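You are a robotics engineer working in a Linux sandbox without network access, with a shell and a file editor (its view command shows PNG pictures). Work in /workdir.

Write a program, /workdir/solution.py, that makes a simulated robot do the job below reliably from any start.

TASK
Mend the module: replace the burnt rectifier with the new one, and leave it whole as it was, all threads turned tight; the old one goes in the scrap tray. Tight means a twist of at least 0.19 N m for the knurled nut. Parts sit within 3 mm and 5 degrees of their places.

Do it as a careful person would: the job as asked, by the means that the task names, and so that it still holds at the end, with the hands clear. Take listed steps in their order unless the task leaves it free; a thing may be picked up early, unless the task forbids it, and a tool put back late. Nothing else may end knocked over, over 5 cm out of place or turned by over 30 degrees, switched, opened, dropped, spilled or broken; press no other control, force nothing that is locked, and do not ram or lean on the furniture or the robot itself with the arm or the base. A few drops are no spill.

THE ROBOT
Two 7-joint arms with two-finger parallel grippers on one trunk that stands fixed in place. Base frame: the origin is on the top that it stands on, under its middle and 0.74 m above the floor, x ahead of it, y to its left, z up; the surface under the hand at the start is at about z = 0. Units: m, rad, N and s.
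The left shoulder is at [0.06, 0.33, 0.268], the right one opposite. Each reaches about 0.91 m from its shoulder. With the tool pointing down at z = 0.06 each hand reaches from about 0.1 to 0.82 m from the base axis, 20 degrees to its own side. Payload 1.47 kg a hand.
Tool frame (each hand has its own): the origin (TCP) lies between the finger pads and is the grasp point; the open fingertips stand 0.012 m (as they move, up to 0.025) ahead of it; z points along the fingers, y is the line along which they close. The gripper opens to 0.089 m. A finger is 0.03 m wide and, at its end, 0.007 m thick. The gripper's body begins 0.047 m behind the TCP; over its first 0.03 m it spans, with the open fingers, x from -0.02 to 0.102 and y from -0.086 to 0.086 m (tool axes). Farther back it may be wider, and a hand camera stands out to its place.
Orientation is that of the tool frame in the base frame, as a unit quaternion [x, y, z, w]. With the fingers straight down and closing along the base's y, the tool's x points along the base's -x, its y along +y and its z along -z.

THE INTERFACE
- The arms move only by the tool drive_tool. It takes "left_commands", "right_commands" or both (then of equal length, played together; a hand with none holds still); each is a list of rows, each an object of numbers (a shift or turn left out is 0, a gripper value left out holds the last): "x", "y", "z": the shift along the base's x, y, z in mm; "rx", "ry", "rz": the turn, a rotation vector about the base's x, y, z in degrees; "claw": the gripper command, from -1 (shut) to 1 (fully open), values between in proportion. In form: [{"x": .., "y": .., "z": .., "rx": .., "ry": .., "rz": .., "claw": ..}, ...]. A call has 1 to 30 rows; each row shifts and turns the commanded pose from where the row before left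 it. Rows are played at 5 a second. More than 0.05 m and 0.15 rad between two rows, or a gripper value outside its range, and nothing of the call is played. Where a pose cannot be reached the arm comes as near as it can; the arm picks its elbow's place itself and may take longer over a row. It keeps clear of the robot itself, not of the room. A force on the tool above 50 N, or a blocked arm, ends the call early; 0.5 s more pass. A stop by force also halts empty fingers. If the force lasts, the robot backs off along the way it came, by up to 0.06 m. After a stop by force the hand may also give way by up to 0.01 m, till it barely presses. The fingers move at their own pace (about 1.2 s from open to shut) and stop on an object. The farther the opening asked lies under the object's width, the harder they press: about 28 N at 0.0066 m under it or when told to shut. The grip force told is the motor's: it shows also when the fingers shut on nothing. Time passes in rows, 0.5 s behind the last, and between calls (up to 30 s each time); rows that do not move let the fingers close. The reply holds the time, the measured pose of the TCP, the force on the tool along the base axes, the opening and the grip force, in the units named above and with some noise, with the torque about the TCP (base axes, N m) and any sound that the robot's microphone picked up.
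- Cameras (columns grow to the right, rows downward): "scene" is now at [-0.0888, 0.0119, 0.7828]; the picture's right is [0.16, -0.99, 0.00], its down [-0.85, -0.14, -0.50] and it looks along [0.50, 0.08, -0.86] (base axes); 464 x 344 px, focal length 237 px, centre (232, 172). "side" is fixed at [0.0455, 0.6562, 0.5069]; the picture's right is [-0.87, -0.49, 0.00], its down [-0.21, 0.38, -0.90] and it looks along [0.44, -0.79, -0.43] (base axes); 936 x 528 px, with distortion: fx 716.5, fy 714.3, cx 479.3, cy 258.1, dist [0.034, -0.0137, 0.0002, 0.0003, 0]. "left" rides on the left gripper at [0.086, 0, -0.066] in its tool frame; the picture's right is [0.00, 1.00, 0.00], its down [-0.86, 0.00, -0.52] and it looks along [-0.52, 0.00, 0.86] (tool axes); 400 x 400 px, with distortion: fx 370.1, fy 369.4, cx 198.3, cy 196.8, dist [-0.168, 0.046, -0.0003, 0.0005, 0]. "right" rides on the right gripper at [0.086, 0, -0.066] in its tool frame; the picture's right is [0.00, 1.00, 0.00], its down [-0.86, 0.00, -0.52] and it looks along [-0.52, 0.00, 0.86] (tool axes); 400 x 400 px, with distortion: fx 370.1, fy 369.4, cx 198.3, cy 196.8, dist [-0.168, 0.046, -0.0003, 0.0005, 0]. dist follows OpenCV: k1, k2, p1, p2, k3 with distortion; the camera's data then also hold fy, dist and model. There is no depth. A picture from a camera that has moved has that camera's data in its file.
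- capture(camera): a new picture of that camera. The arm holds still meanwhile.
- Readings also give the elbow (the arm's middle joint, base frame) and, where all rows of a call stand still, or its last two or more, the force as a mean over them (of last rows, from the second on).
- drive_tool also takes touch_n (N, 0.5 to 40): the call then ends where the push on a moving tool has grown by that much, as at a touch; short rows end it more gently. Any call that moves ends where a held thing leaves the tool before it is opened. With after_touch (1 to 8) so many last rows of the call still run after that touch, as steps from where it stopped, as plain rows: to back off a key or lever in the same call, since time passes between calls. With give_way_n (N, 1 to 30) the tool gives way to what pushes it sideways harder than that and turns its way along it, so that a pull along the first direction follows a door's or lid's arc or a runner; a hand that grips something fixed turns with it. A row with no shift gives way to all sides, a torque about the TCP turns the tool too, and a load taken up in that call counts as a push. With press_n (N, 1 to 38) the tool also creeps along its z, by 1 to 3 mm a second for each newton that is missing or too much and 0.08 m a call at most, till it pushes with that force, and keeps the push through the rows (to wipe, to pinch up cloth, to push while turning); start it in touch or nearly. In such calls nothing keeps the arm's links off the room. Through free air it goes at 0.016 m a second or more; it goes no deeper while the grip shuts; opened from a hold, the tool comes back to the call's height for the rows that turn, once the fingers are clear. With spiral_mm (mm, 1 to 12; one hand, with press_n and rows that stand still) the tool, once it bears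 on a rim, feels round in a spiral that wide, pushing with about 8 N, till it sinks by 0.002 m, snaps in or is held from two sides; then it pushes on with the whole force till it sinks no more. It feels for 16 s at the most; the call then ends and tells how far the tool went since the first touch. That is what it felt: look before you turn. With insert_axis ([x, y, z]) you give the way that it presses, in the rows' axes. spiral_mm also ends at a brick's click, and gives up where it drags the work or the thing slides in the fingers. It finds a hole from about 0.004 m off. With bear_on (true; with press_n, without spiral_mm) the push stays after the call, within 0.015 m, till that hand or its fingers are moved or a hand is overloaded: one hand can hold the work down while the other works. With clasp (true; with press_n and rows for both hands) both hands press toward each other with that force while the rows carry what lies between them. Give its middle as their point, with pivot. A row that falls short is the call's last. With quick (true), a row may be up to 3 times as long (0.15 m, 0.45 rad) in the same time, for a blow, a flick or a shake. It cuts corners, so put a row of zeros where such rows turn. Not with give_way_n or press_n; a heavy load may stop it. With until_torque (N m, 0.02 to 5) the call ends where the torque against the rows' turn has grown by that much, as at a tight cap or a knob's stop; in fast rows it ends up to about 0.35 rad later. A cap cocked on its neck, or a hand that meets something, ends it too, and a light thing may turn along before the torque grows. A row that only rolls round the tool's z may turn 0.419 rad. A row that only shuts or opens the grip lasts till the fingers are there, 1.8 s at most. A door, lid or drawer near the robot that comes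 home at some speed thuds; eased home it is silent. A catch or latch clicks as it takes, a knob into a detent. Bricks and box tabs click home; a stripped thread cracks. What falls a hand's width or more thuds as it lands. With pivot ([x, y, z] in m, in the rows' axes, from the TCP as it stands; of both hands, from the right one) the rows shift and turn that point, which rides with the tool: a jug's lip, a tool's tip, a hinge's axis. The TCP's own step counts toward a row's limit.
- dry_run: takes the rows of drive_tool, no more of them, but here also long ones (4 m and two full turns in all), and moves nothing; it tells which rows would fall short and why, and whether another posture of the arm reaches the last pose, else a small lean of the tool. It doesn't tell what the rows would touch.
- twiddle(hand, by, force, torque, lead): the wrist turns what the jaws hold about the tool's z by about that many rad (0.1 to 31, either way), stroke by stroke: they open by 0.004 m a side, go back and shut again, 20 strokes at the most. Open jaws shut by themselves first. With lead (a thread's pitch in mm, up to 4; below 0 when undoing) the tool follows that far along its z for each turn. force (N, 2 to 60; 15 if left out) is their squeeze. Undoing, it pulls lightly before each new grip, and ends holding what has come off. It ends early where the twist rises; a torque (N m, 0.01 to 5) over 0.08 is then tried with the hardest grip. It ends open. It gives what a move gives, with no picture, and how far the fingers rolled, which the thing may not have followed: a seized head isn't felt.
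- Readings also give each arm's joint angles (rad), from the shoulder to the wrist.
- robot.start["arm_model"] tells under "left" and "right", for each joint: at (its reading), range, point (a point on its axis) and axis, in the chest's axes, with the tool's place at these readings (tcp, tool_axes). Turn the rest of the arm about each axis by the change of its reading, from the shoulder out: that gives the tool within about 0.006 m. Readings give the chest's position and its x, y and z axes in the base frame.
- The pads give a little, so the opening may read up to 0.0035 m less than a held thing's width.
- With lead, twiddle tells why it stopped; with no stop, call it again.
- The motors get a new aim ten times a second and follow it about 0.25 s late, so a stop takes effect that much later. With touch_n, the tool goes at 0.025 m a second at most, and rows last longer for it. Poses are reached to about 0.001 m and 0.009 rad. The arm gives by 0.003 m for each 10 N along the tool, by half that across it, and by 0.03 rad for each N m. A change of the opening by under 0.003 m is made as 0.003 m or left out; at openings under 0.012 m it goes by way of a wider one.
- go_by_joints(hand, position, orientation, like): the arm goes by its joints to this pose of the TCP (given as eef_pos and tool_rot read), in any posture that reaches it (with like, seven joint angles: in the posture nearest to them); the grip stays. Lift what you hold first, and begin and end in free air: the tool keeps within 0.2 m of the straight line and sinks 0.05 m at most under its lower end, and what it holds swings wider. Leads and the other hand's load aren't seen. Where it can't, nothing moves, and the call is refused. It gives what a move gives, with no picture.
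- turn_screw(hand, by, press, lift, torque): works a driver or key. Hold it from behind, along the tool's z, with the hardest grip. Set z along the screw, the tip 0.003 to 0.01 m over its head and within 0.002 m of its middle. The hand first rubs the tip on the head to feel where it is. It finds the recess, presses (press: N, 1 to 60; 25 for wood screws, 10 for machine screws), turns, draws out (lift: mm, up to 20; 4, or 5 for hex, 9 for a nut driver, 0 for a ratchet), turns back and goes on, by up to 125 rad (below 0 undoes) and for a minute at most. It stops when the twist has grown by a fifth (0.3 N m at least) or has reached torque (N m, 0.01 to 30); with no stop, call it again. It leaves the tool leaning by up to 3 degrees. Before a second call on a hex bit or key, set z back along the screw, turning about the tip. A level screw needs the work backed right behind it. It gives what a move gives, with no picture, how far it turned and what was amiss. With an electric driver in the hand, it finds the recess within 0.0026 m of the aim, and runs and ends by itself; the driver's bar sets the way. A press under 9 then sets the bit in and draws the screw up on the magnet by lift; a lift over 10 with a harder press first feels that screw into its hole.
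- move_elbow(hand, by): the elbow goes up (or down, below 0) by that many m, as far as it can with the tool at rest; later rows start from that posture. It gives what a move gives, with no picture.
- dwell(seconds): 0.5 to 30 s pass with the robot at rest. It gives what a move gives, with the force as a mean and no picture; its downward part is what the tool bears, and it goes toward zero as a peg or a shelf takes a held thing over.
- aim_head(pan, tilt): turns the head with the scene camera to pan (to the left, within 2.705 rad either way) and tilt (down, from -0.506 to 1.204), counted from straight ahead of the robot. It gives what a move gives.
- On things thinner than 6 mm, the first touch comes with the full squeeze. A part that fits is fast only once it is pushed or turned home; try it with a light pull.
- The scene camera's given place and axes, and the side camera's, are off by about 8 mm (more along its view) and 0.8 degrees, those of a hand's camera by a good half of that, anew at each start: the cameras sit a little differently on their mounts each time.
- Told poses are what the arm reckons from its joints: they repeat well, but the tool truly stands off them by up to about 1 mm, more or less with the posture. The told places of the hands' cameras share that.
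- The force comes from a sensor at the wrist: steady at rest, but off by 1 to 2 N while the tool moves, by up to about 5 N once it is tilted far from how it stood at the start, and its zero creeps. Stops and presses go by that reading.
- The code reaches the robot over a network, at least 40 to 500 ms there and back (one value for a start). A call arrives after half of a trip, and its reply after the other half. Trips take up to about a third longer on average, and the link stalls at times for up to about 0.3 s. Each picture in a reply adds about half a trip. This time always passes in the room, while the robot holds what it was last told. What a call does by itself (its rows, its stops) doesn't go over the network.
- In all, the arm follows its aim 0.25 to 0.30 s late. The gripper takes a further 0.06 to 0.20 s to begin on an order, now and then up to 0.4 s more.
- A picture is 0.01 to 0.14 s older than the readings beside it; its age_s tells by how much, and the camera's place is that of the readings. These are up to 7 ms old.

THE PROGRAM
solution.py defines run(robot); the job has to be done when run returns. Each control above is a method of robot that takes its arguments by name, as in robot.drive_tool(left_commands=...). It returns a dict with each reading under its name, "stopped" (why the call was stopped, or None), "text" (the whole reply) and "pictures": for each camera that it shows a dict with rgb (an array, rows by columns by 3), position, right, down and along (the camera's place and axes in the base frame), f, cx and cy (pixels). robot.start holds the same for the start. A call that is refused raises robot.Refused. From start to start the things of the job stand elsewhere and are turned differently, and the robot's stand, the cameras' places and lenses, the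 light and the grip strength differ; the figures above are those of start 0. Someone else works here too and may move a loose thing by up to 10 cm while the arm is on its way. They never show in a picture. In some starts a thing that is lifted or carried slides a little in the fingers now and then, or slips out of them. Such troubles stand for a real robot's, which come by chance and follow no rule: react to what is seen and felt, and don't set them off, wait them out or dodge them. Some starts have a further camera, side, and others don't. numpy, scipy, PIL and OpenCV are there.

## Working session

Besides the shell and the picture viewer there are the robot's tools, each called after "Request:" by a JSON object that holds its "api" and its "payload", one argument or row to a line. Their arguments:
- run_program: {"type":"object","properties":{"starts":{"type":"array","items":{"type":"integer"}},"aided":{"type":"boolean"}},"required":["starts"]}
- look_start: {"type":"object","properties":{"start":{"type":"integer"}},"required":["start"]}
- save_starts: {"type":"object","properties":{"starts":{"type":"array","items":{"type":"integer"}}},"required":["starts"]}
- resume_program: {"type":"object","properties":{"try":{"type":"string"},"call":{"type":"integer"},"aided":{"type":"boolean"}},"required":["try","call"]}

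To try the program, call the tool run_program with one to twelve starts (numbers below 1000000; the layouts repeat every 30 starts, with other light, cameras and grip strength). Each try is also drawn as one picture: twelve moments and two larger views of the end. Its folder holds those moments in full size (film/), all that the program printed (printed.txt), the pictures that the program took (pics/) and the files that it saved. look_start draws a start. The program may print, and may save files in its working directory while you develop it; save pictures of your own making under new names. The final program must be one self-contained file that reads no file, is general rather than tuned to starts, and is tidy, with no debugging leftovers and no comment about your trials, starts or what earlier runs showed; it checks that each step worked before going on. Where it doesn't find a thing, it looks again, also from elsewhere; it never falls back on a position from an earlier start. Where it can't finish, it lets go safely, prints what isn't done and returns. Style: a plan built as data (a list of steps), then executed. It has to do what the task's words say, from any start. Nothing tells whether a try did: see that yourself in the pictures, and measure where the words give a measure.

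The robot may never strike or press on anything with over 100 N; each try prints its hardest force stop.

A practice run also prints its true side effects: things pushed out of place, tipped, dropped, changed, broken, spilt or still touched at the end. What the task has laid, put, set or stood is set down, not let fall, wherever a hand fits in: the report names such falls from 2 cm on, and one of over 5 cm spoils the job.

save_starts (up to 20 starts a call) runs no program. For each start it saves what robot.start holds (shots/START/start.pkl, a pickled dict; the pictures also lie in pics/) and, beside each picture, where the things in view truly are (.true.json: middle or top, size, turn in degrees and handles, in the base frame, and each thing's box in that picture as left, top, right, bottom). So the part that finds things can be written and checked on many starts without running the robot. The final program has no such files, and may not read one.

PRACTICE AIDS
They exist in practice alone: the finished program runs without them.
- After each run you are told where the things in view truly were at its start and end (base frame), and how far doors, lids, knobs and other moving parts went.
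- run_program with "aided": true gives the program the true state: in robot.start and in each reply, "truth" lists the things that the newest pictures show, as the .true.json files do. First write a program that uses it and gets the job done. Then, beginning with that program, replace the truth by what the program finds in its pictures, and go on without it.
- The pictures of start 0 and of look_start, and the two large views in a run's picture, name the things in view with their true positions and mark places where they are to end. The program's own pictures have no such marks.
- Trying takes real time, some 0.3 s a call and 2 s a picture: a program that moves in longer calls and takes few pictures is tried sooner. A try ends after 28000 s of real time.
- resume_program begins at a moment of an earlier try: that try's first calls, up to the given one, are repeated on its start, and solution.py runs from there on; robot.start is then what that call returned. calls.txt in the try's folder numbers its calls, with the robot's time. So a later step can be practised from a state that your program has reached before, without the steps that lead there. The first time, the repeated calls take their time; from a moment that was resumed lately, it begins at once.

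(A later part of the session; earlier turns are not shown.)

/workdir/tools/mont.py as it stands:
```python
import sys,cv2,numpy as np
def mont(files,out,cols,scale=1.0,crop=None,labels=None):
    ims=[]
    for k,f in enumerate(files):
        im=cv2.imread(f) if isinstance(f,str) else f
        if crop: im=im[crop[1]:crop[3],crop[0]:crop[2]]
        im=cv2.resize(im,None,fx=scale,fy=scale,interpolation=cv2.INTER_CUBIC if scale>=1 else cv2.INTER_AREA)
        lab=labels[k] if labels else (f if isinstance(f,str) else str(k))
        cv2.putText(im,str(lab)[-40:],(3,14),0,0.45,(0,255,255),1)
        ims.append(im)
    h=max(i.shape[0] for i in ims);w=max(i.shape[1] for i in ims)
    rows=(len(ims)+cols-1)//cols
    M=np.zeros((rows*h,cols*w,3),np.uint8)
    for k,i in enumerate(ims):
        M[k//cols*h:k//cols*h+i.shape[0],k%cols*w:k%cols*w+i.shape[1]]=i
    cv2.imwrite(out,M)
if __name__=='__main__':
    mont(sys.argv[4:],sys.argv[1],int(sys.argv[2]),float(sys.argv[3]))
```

```bash
cd /workdir && ls src tools && wc -l src/*.py && cat src/a_geom.py src/b_shapes.py
```

```text
src:
a_geom.py
b_shapes.py
c_view.py
e_edges.py
g_arm.py

tools:
aided.py
base.py
collect.py
dev.py
meas.py
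mont.py
summ.py
t1.py
t2.py
  255 src/a_geom.py
   68 src/b_shapes.py
   46 src/c_view.py
  119 src/e_edges.py
  104 src/g_arm.py
  592 total
"""Mend the rectifier module: swap the burnt rectifier for the new one.

Every thing is modelled as a set of convex prisms. The models are fitted to the
pictures to tell where the things are, and are used to plan grips and paths
that stay clear. Lengths are in mm and angles in degrees. A pose is a 4 x 4
matrix, in the base frame unless its name says otherwise.
"""
from collections import namedtuple
from functools import cached_property
from itertools import product

import cv2
import numpy as np
from scipy.spatial.transform import Rotation

# ------------------------------------------------------------------- poses


def pose(x=0.0, y=0.0, z=0.0, rx=0.0, ry=0.0, rz=0.0):
    """The pose of a shift and a rotation vector."""
    return poses(np.array([[x, y, z, rx, ry, rz]], float))[0]


def poses(vectors):
    result = np.tile(np.eye(4), (len(vectors), 1, 1))
    result[:, :3, :3] = Rotation.from_rotvec(vectors[:, 3:], degrees=True).as_matrix()
    result[:, :3, 3] = vectors[:, :3]
    return result


def inverse(frame):
    return np.linalg.inv(frame)


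def carry(frame, points):
    """Points given in a frame, expressed in that frame's parent."""
    return np.asarray(points, float) @ frame[:3, :3].T + frame[:3, 3]


def placed_at(frame, position):
    result = frame.copy()
    result[:3, 3] = position
    return result


def raised(frame, height):
    return pose(z=height) @ frame


def turn_between(start, end):
    """The rotation vector, about the base axes, from one pose to another."""
    return Rotation.from_matrix(end[:3, :3] @ start[:3, :3].T).as_rotvec(degrees=True)


def heading(frame):
    """How far a nearly upright frame is turned about the vertical."""
    return np.degrees(np.arctan2(frame[1, 0] - frame[0, 1], frame[0, 0] + frame[1, 1]))


def tilt(frame):
    return np.degrees(np.arccos(np.clip(frame[2, 2], -1, 1)))


def wrapped(angle):
    return (angle + 180) % 360 - 180


def length(vectors):
    return np.linalg.norm(vectors, axis=-1)


def unit(vectors):
    return vectors / np.maximum(length(vectors), 1e-9)[..., None]


def sphere_points(count):
    z = 1 - (2 * np.arange(count) + 1) / count
    angle = np.arange(count) * np.pi * (3 - np.sqrt(5))
    ring = np.sqrt(1 - z * z)
    return np.column_stack([ring * np.cos(angle), ring * np.sin(angle), z])


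# ------------------------------------------------------------------ shapes

(PALLET, MAT, METAL, TAB, BLACK, BURNT, RED, GREEN, BRASS, NAVY, PAD, TRAY, FINGER,
 UNKNOWN) = range(14)
DIRECTIONS = sphere_points(200)


class Prism:
    """A convex outline, given anticlockwise, drawn out along z."""

    def __init__(self, outline, low, high, top, side=None, smooth=False, frame=None):
        frame = np.eye(4) if frame is None else frame
        side = top if side is None else side
        outline = np.array(outline, float)
        count = len(outline)
        under = carry(frame, np.column_stack([outline, np.full(count, low)]))
        over = carry(frame, np.column_stack([outline, np.full(count, high)]))
        after = (np.arange(count) + 1) % count
        axis = frame[:3, 2]
        self.smooth = smooth
        self.decal = high - low < 0.3
        self.corners = np.vstack([under, over])
        self.faces = [np.array([under[i], under[j], over[j], over[i]])
                      for i, j in enumerate(after)] + [over, under]
        self.normals = np.vstack([unit(np.cross(under[after] - under, axis)), axis, -axis])
        self.offsets = np.array([n @ f[0] for n, f in zip(self.normals, self.faces)])
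        self.colours = np.array([side] * count + [top, side])
        self.centre = self.corners.mean(axis=0)
        self.radius = length(self.corners - self.centre).max()
        # Each edge: its two ends, the faces that meet there, and whether it is only
        # a facet line of a round wall.
        self.edges = [(over[i], over[j], i, count, False) for i, j in enumerate(after)]
        if not self.decal:
            self.edges += [(under[i], under[j], i, count + 1, False) for i, j in enumerate(after)]
            self.edges += [(under[j], over[j], i, j, smooth) for i, j in enumerate(after)]

    def cast(self, origins, rays):
        """How far each unit ray runs until it enters, and through which face."""
        slope = rays @ self.normals.T
        slope[np.abs(slope) < 1e-9] = 1e-9
        reach = (self.offsets - origins @ self.normals.T) / slope
        entries = np.where(slope < 0, reach, -np.inf)
        enter, leave = entries.max(axis=1), np.where(slope > 0, reach, np.inf).min(axis=1)
        return np.where((enter < leave) & (enter > 0), enter, np.inf), entries.argmax(axis=1)

    def distance(self, points):
        """A lower bound of each point's distance; below zero inside."""
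        return (points @ self.normals.T - self.offsets).max(axis=-1)


def box(x0, x1, y0, y1, low, high, top, side=None):
    x0, x1, y0, y1 = min(x0, x1), max(x0, x1), min(y0, y1), max(y0, y1)
    return Prism([(x0, y0), (x1, y0), (x1, y1), (x0, y1)], low, high, top, side)


def block(x, y, size_x, size_y, low, high, top, side=None):
    return box(x - size_x / 2, x + size_x / 2, y - size_y / 2, y + size_y / 2,
               low, high, top, side)


def disc(x, y, radius, low, high, top, side=None):
    count = 24 if radius > 8 else 12
    angle = np.arange(count) * 2 * np.pi / count
    radius = radius * 2 / (1 + np.cos(np.pi / count))
    outline = np.column_stack([x + radius * np.cos(angle), y + radius * np.sin(angle)])
    return Prism(outline, low, high, top, side, smooth=True)


Skin = namedtuple("Skin", "points normals colours areas")
Edges = namedtuple("Edges", "points tangents normals_a normals_b smooth")


class Shape:
    """A rigid thing made of prisms."""

    def __init__(self, prisms, spacing=1.0):
        self.prisms = prisms
        self.spacing = spacing
        self.corners = np.vstack([p.corners for p in prisms])
        self.centre = (self.corners.min(axis=0) + self.corners.max(axis=0)) / 2
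        self.radius = length(self.corners - self.centre).max()

    def cast(self, origins, rays):
        """For each unit ray the distance to the first hit, and the colour there."""
        origins = np.broadcast_to(origins, rays.shape)
        depth, colour = np.full(len(rays), np.inf), np.full(len(rays), UNKNOWN)

        def passing(solid, among):
            offset = solid.centre - origins[among]
            along = np.einsum("ij,ij->i", offset, rays[among])
            return among[np.einsum("ij,ij->i", offset, offset) - along ** 2 < solid.radius ** 2]

        candidates = passing(self, np.arange(len(rays)))
        for prism in self.prisms:
            near = passing(prism, candidates)
            hit, face = prism.cast(origins[near], rays[near])
            first = hit < depth[near]
            depth[near[first]], colour[near[first]] = hit[first], prism.colours[face[first]]
        return depth, colour

    def distance(self, points):
        return np.min([p.distance(points) for p in self.prisms if not p.decal], axis=0)

    @cached_property
    def skin(self):
        """Evenly spread points of the outer surface, in mixed order."""
        rows = []
        for prism in self.prisms:
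            for face, normal, colour in zip(prism.faces, prism.normals, prism.colours):
                u = unit(face[1] - face[0])
                plane = np.array([u, np.cross(normal, u)])
                flat = (face - face[0]) @ plane.T
                low, span = flat.min(axis=0), np.ptp(flat, axis=0)
                count = np.maximum(np.round(span / self.spacing), 1).astype(int)
                cells = (np.array(list(product(*map(range, count)))) + 0.5) / count
                points = face[0] + (low + cells * span) @ plane
                points = points[prism.distance(points) < 1e-6]
                rows += [[*p, *normal, colour, np.prod(span / count)] for p in points]
        rows = np.array(rows)
        outside = rows[:, :3] + 0.02 * rows[:, 3:6]
        rows = rows[np.min([p.distance(outside) for p in self.prisms], axis=0) > 0]
        rows = np.random.default_rng(0).permutation(rows)
        return Skin(rows[:, :3], rows[:, 3:6], rows[:, 6].astype(int), rows[:, 7])

    @cached_property
    def exposure(self):
        """The area that each skin point shows toward each of DIRECTIONS."""
        skin = self.skin
        table = np.maximum(DIRECTIONS @ skin.normals.T, 0) * skin.areas
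        for direction, row in zip(DIRECTIONS, table):
            facing = np.flatnonzero(row)
            depth, _ = self.cast(skin.points[facing] + 0.02 * skin.normals[facing],
                                 np.tile(direction, (len(facing), 1)))
            row[facing[np.isfinite(depth)]] = 0
        return table.astype(np.float32)

    @cached_property
    def edges(self):
        """Points along all edges, with the normals of the two faces that meet there."""
        rows = []
        for prism in self.prisms:
            for start, end, a, b, smooth in prism.edges:
                span = length(end - start)
                if span < 1.2:
                    continue
                count = max(round(span / (1.5 * self.spacing)), 1)
                rows += [[*(start + (end - start) * (i + 0.5) / count), *unit(end - start),
                          *prism.normals[a], *prism.normals[b], smooth] for i in range(count)]
        rows = np.array(rows)
        return Edges(rows[:, :3], rows[:, 3:6], rows[:, 6:9], rows[:, 9:12], rows[:, 12] > 0)


def cast(things, origin, rays):
    """Cast rays from one point into a list of (shape, pose)."""
    depth, colour = np.full(len(rays), np.inf), np.full(len(rays), UNKNOWN)
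    for shape, frame in things:
        hit, paint = shape.cast(carry(inverse(frame), origin), rays @ frame[:3, :3])
        first = hit < depth
        depth[first], colour[first] = hit[first], paint[first]
    return depth, colour


def clearance(things, points):
    """The least distance of the points from a list of (shape, pose), up to 30 mm."""
    least = 30.0
    for shape, frame in things:
        local = carry(inverse(frame), points)
        local = local[length(local - shape.centre) < shape.radius + least]
        if len(local):
            least = min(least, shape.distance(local).min())
    return least


# ------------------------------------------------------- the things of the job
# The station's frame lies on the pallet under the stud. Its x runs along the heat
# sink toward the red dot, its y toward the leaflet. A part's frame lies in the
# middle of its underside, and is turned like the heat sink's when it is fitted.

PALLET_HEIGHT = 15.0
SINK_TOP, STUD_TOP = 37.7, 64.0
PALLET_X, PALLET_Y = (-230.0, 230.0), (-200.0, 360.0)
SIGNS = list(product((-1, 1), repeat=2))
TABS = [(8.1, 9, 6.3, 0.8), (9, -9, 0.8, 6.3), (-9, 9, 0.8, 6.3), (-9, -9, 0.8, 6.3)]
UPRIGHT_YZ = pose(rx=90) @ pose(ry=90)  # an outline in (y, z), drawn out along x

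GROUND = Shape([block(0, 80, 2000, 1000, -45, -PALLET_HEIGHT, MAT),
                box(*PALLET_X, *PALLET_Y, -PALLET_HEIGHT, 0, PALLET, UNKNOWN)])
LEAFLET = Shape([Prism([(154, 0), (348, 0), (304, 265), (298, 267)], -210, 210, UNKNOWN,
                       frame=UPRIGHT_YZ)])
NEST = Shape([box(sx * 37, sx * 64.1, sy * 36, sy * 44.5, 0, 16, NAVY) for sx, sy in SIGNS]
             + [box(sx * 56, sx * 64.1, sy * 17.5, sy * 36, 0, 16, NAVY) for sx, sy in SIGNS]
             + [box(-6, 6, s * 36, s * 42.6, 0, 16, NAVY) for s in (-1, 1)]
             + [box(s * 56, s * 62.6, -6, 6, 0, 16, NAVY) for s in (-1, 1)], spacing=3.0)
SINK = Shape([block(0, 0, 110, 70, 31.6, SINK_TOP, METAL),
              block(0, 0, 109.9, 69.9, 0, 31.6, UNKNOWN),
              block(0, 0, 29, 31, SINK_TOP, SINK_TOP + 0.25, PAD),
              block(-16.6, 0, 2.6, 24, SINK_TOP, SINK_TOP + 3, METAL),
              block(16.6, 0, 2.6, 24, SINK_TOP, SINK_TOP + 3, METAL),
              disc(38, 28, 4.5, SINK_TOP, SINK_TOP + 0.2, RED),
              disc(0, 0, 2.4, SINK_TOP, STUD_TOP - 0.5, TAB)], spacing=2.0)
SCRAP_TRAY = Shape([block(0, 0, 90, 80, 0, 4, TRAY)]
                   + [box(s * 44, s * 55, -42, 42, 4, 28, TRAY) for s in (-1, 1)]
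                   + [box(-47, 47, s * 39, s * 50, 4, 28, TRAY) for s in (-1, 1)], spacing=4.0)


def rectifier(top, case, tabs):
    return Shape([block(0, 0, 28.6, 28.6, 0, 11, top, case),
                  box(5.8, 14.3, 10.3, 14.3, 11, 11.1, RED),
                  disc(0, 0, 2.6, 11, 11.1, UNKNOWN)]
                 + [block(*tab, 11, 21, tabs) for tab in TABS])


NEW = rectifier(BLACK, METAL, TAB)
OLD = rectifier(BURNT, BURNT, BURNT)
BOARD = Shape([block(0, 0, 66, 42, 0, 2.4, GREEN),
               block(27.5, 0, 11, 24, 2.4, 14, RED),
               block(-27.5, 0, 11, 24, 2.4, 14, BLACK),
               disc(0, 0, 2.6, 2.4, 2.5, UNKNOWN)]
              + [disc(sx * 27.5, sy * 6, 3.1, 14, 14.25, TAB) for sx, sy in SIGNS], spacing=1.5)
NUT = Shape([disc(0, 0, 5.3, 0, 16, BRASS),
             disc(0, 0, 13.1, 16, 27, BLACK),
             disc(0, 0, 2.7, 27, 27.1, UNKNOWN)])

# The tool's frame has its origin at the TCP, z along the fingers and y across them.
FULL_OPENING = 88.9


def reach_of_tips(opening):
    """How far the fingertips stand ahead of the TCP; they swing on 55 mm links."""
    return np.sqrt(55.0 ** 2 - (opening / 2 - 9.0) ** 2) - 30.0


def fingers(opening):
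    tip, inner = reach_of_tips(opening), opening / 2
    return Shape([box(-half, half, s * (inner + start), s * (inner + end), tip - back, tip - front,
                      FINGER)
                  for s in (-1, 1)
                  for half, start, end, front, back in [(15, 0, 7, 0, 40), (12, 5, 14, 14, 45),
                                                        (15, 3, 40, 45, 75)]], spacing=4.0)
```

```bash
cd /workdir && cat src/c_view.py src/e_edges.py src/g_arm.py tools/dev.py tools/collect.py
```

```text
# ---------------------------------------------------------------- pictures


class View:
    """A picture with its camera."""

    def __init__(self, picture):
        self.rgb = np.asarray(picture["rgb"], np.float32)
        self.size = np.array(self.rgb.shape[1::-1])
        self.focal = np.array([picture["f"], picture.get("fy", picture["f"])], float)
        self.middle = np.array([picture["cx"], picture["cy"]], float) - 0.5
        self.distortion = np.array(picture.get("dist", np.zeros(5)), float)
        axes = np.column_stack([picture["right"], picture["down"], picture["along"]])
        self.told = placed_at(np.eye(4), 1000 * np.asarray(picture["position"]))
        self.told[:3, :3] = Rotation.from_matrix(axes).as_matrix()
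        self.camera = self.told
        self.hand = []

    def pixels_of(self, local):
        """Pixel coordinates of points given in the camera's frame."""
        k1, k2, p1, p2, k3 = map(float, self.distortion)
        depth = np.maximum(local[..., 2], 1.0)
        x, y = local[..., 0] / depth, local[..., 1] / depth
        r2 = np.minimum(x * x + y * y, 4.0)
        radial = 1 + r2 * (k1 + r2 * (k2 + r2 * k3))
        u = x * radial + 2 * p1 * x * y + p2 * (r2 + 2 * x * x)
        v = y * radial + 2 * p2 * x * y + p1 * (r2 + 2 * y * y)
        return np.stack([u, v], axis=-1) * self.focal + self.middle

    def project(self, points):
        return self.pixels_of(carry(inverse(self.camera), points))

    def rays(self, pixels):
        """Unit directions, in the base frame, of the rays through pixels."""
        ideal = ((pixels - self.middle) / self.focal).reshape(-1, 1, 2)
        flat = cv2.undistortPoints(ideal, np.eye(3), self.distortion).reshape(-1, 2)
        return unit(np.column_stack([flat, np.ones(len(flat))])) @ self.camera[:3, :3].T

    def shows(self, pixels, margin=0.0):
        return np.all((pixels >= margin) & (pixels <= self.size - 1 - margin), axis=-1)

    def trace(self, things, pixels):
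        """The depth and the colour that the model expects at pixels."""
        return cast(things + self.hand, self.camera[:3, 3], self.rays(pixels))


# --------------------------------------------------------- fitting by edges

# A thing whose pose is to be found. The spread says how far it may be off, as shifts
# along and turns about the given axes, through the thing's middle.
Free = namedtuple("Free", "shape pose spread axes", defaults=(np.eye(4),))
Fit = namedtuple("Fit", "poses correction support")


def sample(image, pixels):
    """The image at any array of pixel coordinates."""
    flat = pixels.reshape(-1, pixels.shape[-2], 2).astype(np.float32)
    values = cv2.remap(image, flat, None, cv2.INTER_LINEAR, borderMode=cv2.BORDER_REPLICATE)
    return values.reshape(pixels.shape[:-1] + image.shape[2:])


def visible_edges(view, shape, frame, things):
    """The shape's edge points in sight: in its own frame, as pixels, and their normals."""
    edges, eye = shape.edges, carry(inverse(frame), view.camera[:3, 3])
    front_a = np.einsum("ij,ij->i", edges.normals_a, eye - edges.points) > 0
    front_b = np.einsum("ij,ij->i", edges.normals_b, eye - edges.points) > 0
    keep = np.where(edges.smooth, front_a != front_b, front_a | front_b)
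    points, tangents = edges.points[keep], edges.tangents[keep]
    pixels = view.project(carry(frame, points))
    along = view.project(carry(frame, points + 0.1 * tangents)) - pixels
    offset = carry(frame, points) - view.camera[:3, 3]
    depth, _ = cast(things + view.hand, view.camera[:3, 3], unit(offset))
    keep = (view.shows(pixels, 6) & (depth > length(offset) - 0.5) & (length(along) > 0.03)
            & (offset @ view.camera[:3, 2] > 20))
    return points[keep], pixels[keep], unit(along[keep])[:, ::-1] * [1, -1]


def match_edges(view, shape, frame, things, search):
    """Find the picture's edge near each model edge: (points, pixels, normals, weights)."""
    points, pixels, normals = visible_edges(view, shape, frame, things)
    if not len(points):
        return points, pixels, normals, np.zeros(0)
    step, side = 0.5, 4
    count = int(search / step) + side
    offsets = np.arange(-count, count + 1) * step
    line = pixels[:, None] + offsets[:, None] * normals[:, None]
    tangents = (normals[:, ::-1] * [1, -1])[:, None]
    profile = sum(sample(view.rgb, line + shift * tangents) for shift in (-1, 0, 1)) / 3
    slope = np.zeros(profile.shape[:2])
    slope[:, 2:-2] = length(profile[:, 4:] - profile[:, :-4])
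    inner = np.arange(side, 2 * count + 1 - side)
    peak = (slope[:, inner] >= slope[:, inner - 1]) & (slope[:, inner] > slope[:, inner + 1])
    merit = peak * slope[:, inner] ** 2 / (slope[:, inner] ** 2 + 15.0 ** 2)
    expected = []
    for sign in (-1, 1):
        _, colour = view.trace(things, pixels + sign * side * step * normals)
        match = view.likelihood_at(colour[:, None], line[:, inner + sign * side])
        merit = merit * np.where(colour[:, None] == UNKNOWN, 0.7, 1 / (1 + np.exp(-1.0 - match)))
        expected.append(colour)
    merit[(expected[0] == FINGER) | (expected[1] == FINGER)] = 0
    merit[expected[0] == expected[1]] *= 0.4
    choice = (merit * slope[:, inner] ** 0.3
              * np.exp(-0.5 * (offsets[inner] / search) ** 2)).argmax(axis=1)
    rows, best = np.arange(len(points)), inner[choice]
    before, at, after = slope[rows, best - 1], slope[rows, best], slope[rows, best + 1]
    shift = offsets[best] + step * np.clip(
        0.5 * (after - before) / np.maximum(2 * at - before - after, 1e-6), -1, 1)
    return points, pixels + shift[:, None] * normals, normals, merit[rows, choice]


def fit_edges(views, known, free, searches=(5, 3, 2, 2), mount_spread=(0,) * 6):
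    """Move the free things, and if allowed the camera on its mount, onto the edges seen.

    The support tells for each free thing what share of its outline was found.
    """
    sway = 0.25 if len(views) > 1 else 0.0  # how far the arm's own reckoning errs per view
    spread = np.concatenate([np.ravel([f.spread for f in free]), mount_spread,
                             np.tile([sway] * 3 + [0] * 3, len(views))])
    active = np.flatnonzero(spread)
    pivots = [placed_at(f.axes, carry(f.pose, f.shape.centre)) for f in free]
    cameras = [view.camera for view in views]

    def unpack(state):
        vector = np.zeros(len(spread))
        vector[active] = state * spread[active]
        moves = poses(vector.reshape(-1, 6))
        frames = [p @ m @ inverse(p) @ f.pose for p, m, f in zip(pivots, moves, free)]
        correction = moves[len(free)]
        return frames, correction, [m @ c @ correction
                                    for m, c in zip(moves[len(free) + 1:], cameras)]

    def misses(state, matches):
        frames, _, eyes = unpack(state)
        return np.concatenate([
            np.einsum("ij,ij->i", normals, views[v].pixels_of(
                carry(inverse(eyes[v]) @ frames[t], points)) - pixels)
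            for v, t, (points, pixels, normals, _) in matches])

    state = np.zeros(len(active))
    for search in searches:
        frames, _, eyes = unpack(state)
        things = known + [(f.shape, frame) for f, frame in zip(free, frames)]
        for view, eye in zip(views, eyes):
            view.camera = eye
        matches = [(v, t, match_edges(view, free[t].shape, frames[t], things, search))
                   for v, view in enumerate(views) for t in range(len(free))]
        merit = np.concatenate([m[3] for _, _, m in matches])
        miss = misses(state, matches)
        jacobian = np.column_stack([(misses(state + 1e-3 * e, matches) - miss) / 1e-3
                                    for e in np.eye(len(active))])
        change = np.zeros(len(active))
        for scale in np.geomspace(search / 2, 0.4, 8):
            weight = merit / (1 + ((miss + jacobian @ change) / scale) ** 2)
            change = np.linalg.solve(jacobian.T @ (weight[:, None] * jacobian) + np.eye(len(active)),
                                     -jacobian.T @ (weight * miss) - state)
        state = state + change
    frames, correction, _ = unpack(state)
    for view, camera in zip(views, cameras):
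        view.camera = camera
    found = (merit > 0.15) & (np.abs(miss + jacobian @ change) < 1.0)
    owner = np.concatenate([np.full(len(m[3]), t) for _, t, m in matches])
    return Fit(frames, correction,
               [found[owner == t].sum() / ((owner == t).sum() + 10) for t in range(len(free))])


# ------------------------------------------------------------------ the arm

DOWN = pose(ry=180)  # fingers down, closing along the base's y
SHOULDER = {"left": np.array([60.0, 330.0]), "right": np.array([60.0, -330.0])}
ROW_KEYS = ("x", "y", "z", "rx", "ry", "rz")


class Trouble(Exception):
    """A step did not work out."""


def tool_pose(position, yaw, pitch=0.0):
    return pose(*position, rz=yaw) @ DOWN @ pose(ry=pitch)


class Arm:
    """One arm with its gripper."""

    def __init__(self, robot, hand):
        self.robot, self.hand = robot, hand
        self.note(robot.start)
        self.aim = self.tool

    def note(self, reply):
        self.reply = reply
        self.tool = placed_at(np.eye(4), 1000 * np.array(reply[self.hand + "_eef_pos"]))
        self.tool[:3, :3] = Rotation.from_quat(reply[self.hand + "_tool_rot"]).as_matrix()
        self.opening = 1000 * reply[self.hand + "_gripper_width"]

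    def call(self, control, **options):
        """Use a control that leaves the arm at a pose of its own choosing."""
        self.note(getattr(self.robot, control)(hand=self.hand, **options))
        self.aim = self.tool
        return self.reply["stopped"] or ""

    def drive(self, rows, **options):
        """Play rows; tells why they were stopped, if they were."""
        for first in range(0, len(rows), 30):
            commands = {self.hand + "_commands": rows[first:first + 30]}
            self.note(self.robot.drive_tool(**commands, **options))
            if self.reply["stopped"]:
                self.aim = self.tool
                break
        return self.reply["stopped"] or ""

    def bearing(self, frame):
        offset = frame[:2, 3] - SHOULDER[self.hand]
        return np.degrees(np.arctan2(offset[1], offset[0]))

    def twist(self, frame):
        """The wrist's turn from the middle of its range, which ends near 175 either way."""
        return wrapped(heading(frame @ DOWN) - self.bearing(frame) + 180)

    def path(self, start, end, shift=35.0):
        """Poses along a straight line, turning the way that the wrist's range allows."""
        yaws = [self.bearing(f) - 180 + self.twist(f) for f in (start, end)]
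        if abs(wrapped(yaws[1] - yaws[0])) < 30:
            yaws[1] = yaws[0] + wrapped(yaws[1] - yaws[0])
        leans = [turn_between(pose(rz=y) @ DOWN, f) for y, f in zip(yaws, (start, end))]
        turn = abs(yaws[1] - yaws[0]) + length(leans[1] - leans[0])
        count = int(np.ceil(max(length(end[:3, 3] - start[:3, 3]) / shift, turn / 8.0, 1)))
        return [pose(*(start[:3, 3] * (1 - s) + end[:3, 3] * s),
                     *(leans[0] * (1 - s) + leans[1] * s))
                @ pose(rz=yaws[0] * (1 - s) + yaws[1] * s) @ DOWN
                for s in np.linspace(0, 1, count + 1)]

    @staticmethod
    def rows(frames):
        return [dict(zip(ROW_KEYS, map(float, [*(b[:3, 3] - a[:3, 3]), *turn_between(a, b)])))
                for a, b in zip(frames, frames[1:])]

    def claw(self, opening):
        return {"claw": float(np.clip(2 * opening / FULL_OPENING - 1, -1, 1))}

    def move(self, *targets, opening=None, shift=35.0, within=1.5):
        """Go through free air by way of the targets; tells why it was stopped, if it was."""
        frames = [self.aim]
        for target in targets:
            frames += self.path(frames[-1], target, shift)[1:] + [target]
        rows = self.rows(frames) + [{}]
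        if opening is not None:
            rows[0].update(self.claw(opening))
        self.aim = frames[-1]
        stopped = self.drive(rows)
        for _ in range(3):
            miss, turn = length(self.aim[:3, 3] - self.tool[:3, 3]), turn_between(self.tool, self.aim)
            if stopped or (miss < within and length(turn) < 0.8):
                break
            if miss > 10 or length(turn) > 5:
                self.aim = self.tool
                return "the arm fell short"
            stopped = self.drive(self.rows([self.tool, self.aim]) + [{}])
        return stopped

    def feel(self, target, force, shift=2.0):
        """Go toward a pose slowly until something is touched; tells whether it was."""
        rows = self.rows(self.path(self.aim, target, shift))
        self.aim = target
        return self.drive(rows, touch_n=force)

    def set_opening(self, opening):
        self.drive([self.claw(opening)])


import glob,pickle,sys,os,time,json
import numpy as np, cv2
sys.path.insert(0,'/workdir/tools')
from mont import mont
def source(pat='[a-z]_*.py'): return ''.join(open(f).read() for f in sorted(glob.glob('/workdir/src/'+pat)))
exec(compile(source(),'src','exec'),globals())
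def overlay(view,things,draw=None,s=3,box=None,gamma=0.75):
    im=(255*(view.rgb[:,:,::-1]/255.)**gamma).astype(np.uint8)
    im=cv2.resize(im,None,fx=s,fy=s,interpolation=cv2.INTER_CUBIC)
    o=view.camera[:3,3]
    for sh,fr in (draw if draw is not None else things):
        e=sh.edges; P=carry(fr,e.points); d=unit(P-o)
        fa=np.einsum('ij,ij->i',e.normals_a@fr[:3,:3].T,d)<0; fb=np.einsum('ij,ij->i',e.normals_b@fr[:3,:3].T,d)<0
        k=np.where(e.smooth,fa!=fb,fa|fb)
        dep,_=cast(things,o,d); k&=dep>length(P-o)-0.5
        for u,v in view.project(P[k]):
            if 0<=u<view.size[0] and 0<=v<view.size[1]: cv2.circle(im,(int((u+.5)*s*16-8),int((v+.5)*s*16-8)),14,(0,255,255),-1,cv2.LINE_AA,4)
    if box is not None: im=im[max(0,int(box[1]*s)):int(box[3]*s),max(0,int(box[0]*s)):int(box[2]*s)]
    return im
def backproject(view,px,frame,z):
    r=view.rays(np.array(px,float).reshape(-1,2))@frame[:3,:3]; o=carry(inverse(frame),view.camera[:3,3])
    return np.round(o+r*((z-o[2])/r[:,2])[:,None],1)
def load_pic(path):
    p=json.load(open(path.replace('.png','.json'))); p['rgb']=cv2.imread(path)[:,:,::-1]; return p
import pickle
def run(robot):
    T={t['name']:t for t in robot.start['truth'] if 'centre' in t}
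    a=Arm(robot,'right'); b=Arm(robot,'left')
    data=dict(truth=T,start={k:v for k,v in robot.start.items() if k!='pictures'},views=[],start_pics={k:robot.start['pictures'][k] for k in ('scene','right')})
    b.move(tool_pose([270,430,330],-20))
    r=robot.aim_head(pan=0.0,tilt=1.15)
    data['scene']=robot.capture(camera='scene')['pictures']['scene']
    m=1000*np.array(T['heat sink']['centre']); m[2]=60; n=1000*np.array(T['new rectifier']['centre'])
    def shot(tag,t,d,tw,pitch,opening=None):
        f=tool_pose(t,0); yaw=a.bearing(f)-180+tw
        f=tool_pose([0,0,0],yaw,pitch); f[:3,3]=np.array(t)-f[:3,:3]@(np.array([-0.5156,0,0.8568])*d+[86,0,-66])
        rows=a.rows([a.aim]+a.path(a.aim,f,100)[1:][::3]+[f])
        dr=robot.dry_run(right_commands=rows)
        if 'every row' not in dr['text']: print(tag,{k:v for k,v in dr.items() if k not in('truth','pictures')})
        s=a.move(f,opening=opening)
        if s: print(tag,s)
        data['views'].append(dict(tag=tag,pic=robot.capture(camera='right')['pictures']['right'],tool=a.tool,opening=a.opening))
    shot('m0',m,260,120,0)
    for i,tw in enumerate((135,45,-45,-135)): shot(f'm{i+1}',m,180,tw,[0,20,0,-10][i])
    shot('s0',n+[30,-60,0],420,-45,20)
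    shot('s1',n+[-40,50,0],420,60,20)
    n[2]=25
    shot('n0',n,230,100,0); shot('n1',n,230,-20,0,60); shot('n2',n,230,-130,0,35)
    pickle.dump(data,open('data.pkl','wb'))
```

```bash
cd /workdir && mkdir -p view && cat > tools/t3.py <<'E'
exec(open('/workdir/tools/dev.py').read())
fs=sorted(glob.glob('runs/009_start*/data.pkl')+glob.glob('runs/010_start*/data.pkl'))
print(fs)
d=pickle.load(open(fs[0],'rb'))
for k,v in d['truth'].items(): print(k,v)
print(d['scene'].keys())
ims=[pickle.load(open(f,'rb'))['scene']['rgb'][:,:,::-1] for f in fs[:12]]
cv2.imwrite('view/a.png',np.vstack([np.hstack(ims[i:i+4]) for i in (0,4,8)]))
E
python3 tools/t3.py; cat tools/mont.py
```

```text
['runs/009_start1/data.pkl', 'runs/009_start25/data.pkl', 'runs/010_start15/data.pkl', 'runs/010_start20/data.pkl', 'runs/010_start26/data.pkl', 'runs/010_start28/data.pkl', 'runs/010_start33/data.pkl', 'runs/010_start4/data.pkl', 'runs/010_start43/data.pkl', 'runs/010_start47/data.pkl', 'runs/010_start49/data.pkl', 'runs/010_start62/data.pkl', 'runs/010_start7/data.pkl', 'runs/010_start78/data.pkl']
new rectifier {'name': 'new rectifier', 'centre': [0.317, -0.212, 0.02], 'size': [0.029, 0.029, 0.021], 'yaw': -51.0, 'tilt': 34, 'foot_top_z': [0.0, 0.04]}
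link board {'name': 'link board', 'centre': [0.313, 0.03, 0.071], 'size': [0.066, 0.042, 0.014], 'yaw': -90.0, 'tilt': 0, 'foot_top_z': [0.064, 0.078]}
knurled nut {'name': 'knurled nut', 'centre': [0.313, 0.03, 0.08], 'size': [0.026, 0.026, 0.027], 'yaw': -90.0, 'tilt': 0, 'foot_top_z': [0.066, 0.093]}
burnt rectifier {'name': 'burnt rectifier', 'centre': [0.313, 0.03, 0.063], 'size': [0.029, 0.029, 0.021], 'yaw': -90.0, 'tilt': 0, 'foot_top_z': [0.053, 0.074]}
scrap tray {'name': 'scrap tray', 'centre': [0.353, 0.195, 0.029], 'size': [0.11, 0.1, 0.028], 'yaw': -90.0, 'tilt': 0, 'foot_top_z': [0.015, 0.043]}
heat sink {'name': 'heat sink', 'centre': [0.313, 0.03, 0.047], 'size': [0.11, 0.07, 0.064], 'yaw': -90.0, 'tilt': 0, 'foot_top_z': [0.015, 0.079]}
leaflet {'name': 'leaflet', 'centre': [0.564, 0.03, 0.148], 'size': [0.42, 0.193, 0.265], 'yaw': -90.0, 'tilt': 0, 'foot_top_z': [0.015, 0.28]}
rework pallet {'name': 'rework pallet', 'centre': [0.393, 0.03, 0.016], 'size': [0.46, 0.56, 0.031], 'yaw': -90.0, 'tilt': 0, 'foot_top_z': [0.0, 0.031]}
dict_keys(['position', 'right', 'down', 'along', 'f', 'cx', 'cy', 'age_s', 'rgb'])
import sys,cv2,numpy as np
def mont(files,out,cols,scale=1.0,crop=None,labels=None):
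    ims=[]
    for k,f in enumerate(files):
        im=cv2.imread(f) if isinstance(f,str) else f
        if crop: im=im[crop[1]:crop[3],crop[0]:crop[2]]
        im=cv2.resize(im,None,fx=scale,fy=scale,interpolation=cv2.INTER_CUBIC if scale>=1 else cv2.INTER_AREA)
        lab=labels[k] if labels else (f if isinstance(f,str) else str(k))
        cv2.putText(im,str(lab)[-40:],(3,14),0,0.45,(0,255,255),1)
        ims.append(im)
    h=max(i.shape[0] for i in ims);w=max(i.shape[1] for i in ims)
    rows=(len(ims)+cols-1)//cols
    M=np.zeros((rows*h,cols*w,3),np.uint8)
    for k,i in enumerate(ims):
        M[k//cols*h:k//cols*h+i.shape[0],k%cols*w:k%cols*w+i.shape[1]]=i
    cv2.imwrite(out,M)
if __name__=='__main__':
    mont(sys.argv[4:],sys.argv[1],int(sys.argv[2]),float(sys.argv[3]))
```

View /workdir/view/a.png

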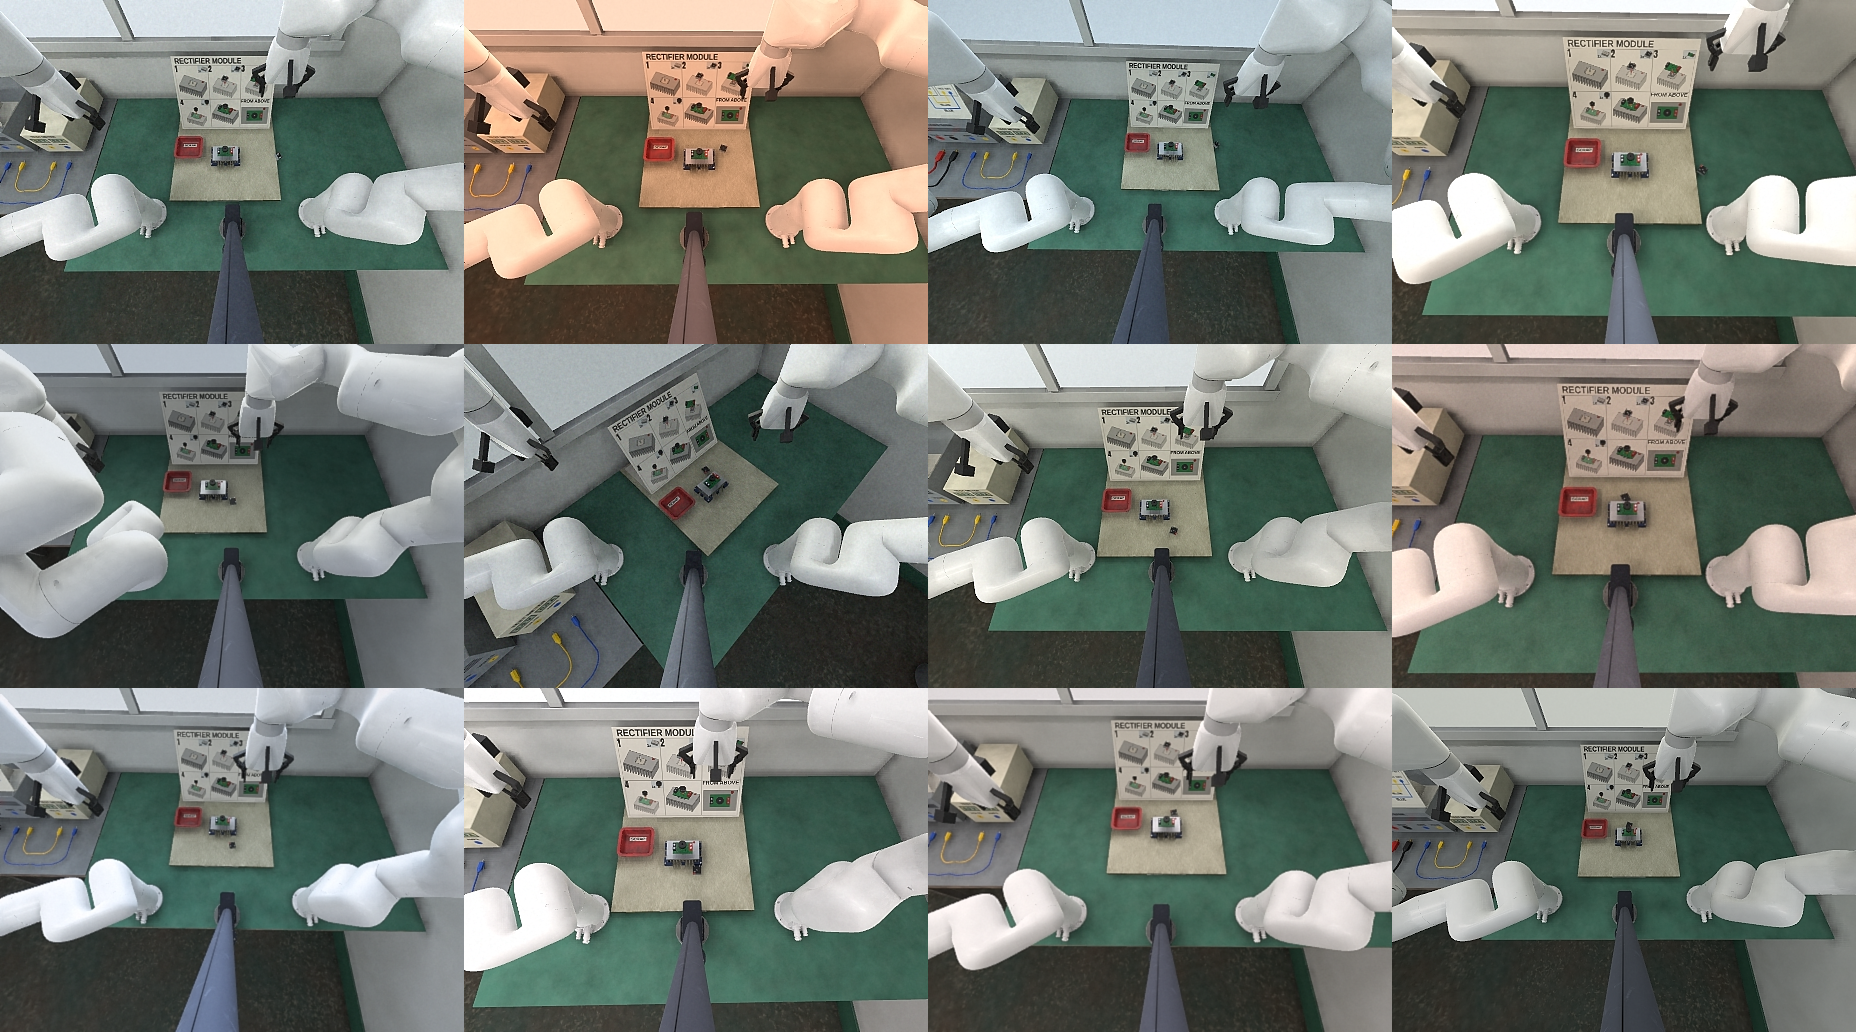

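```bash
cd /workdir && cat > tools/t3.py <<'E'
exec(open('/workdir/tools/dev.py').read())
ims=[];lab=[]
for f in sys.argv[1:]:
    d=pickle.load(open(glob.glob(f'runs/0*_start{f}/data.pkl')[0],'rb'))
    for v in d['views']: ims.append(np.ascontiguousarray(v['pic']['rgb'][:,:,::-1])); lab.append(f+' '+v['tag'])
mont(ims,'view/a.png',5,1.0,labels=lab)
E
python3 tools/t3.py 1 25
```

```text
(no output)
```

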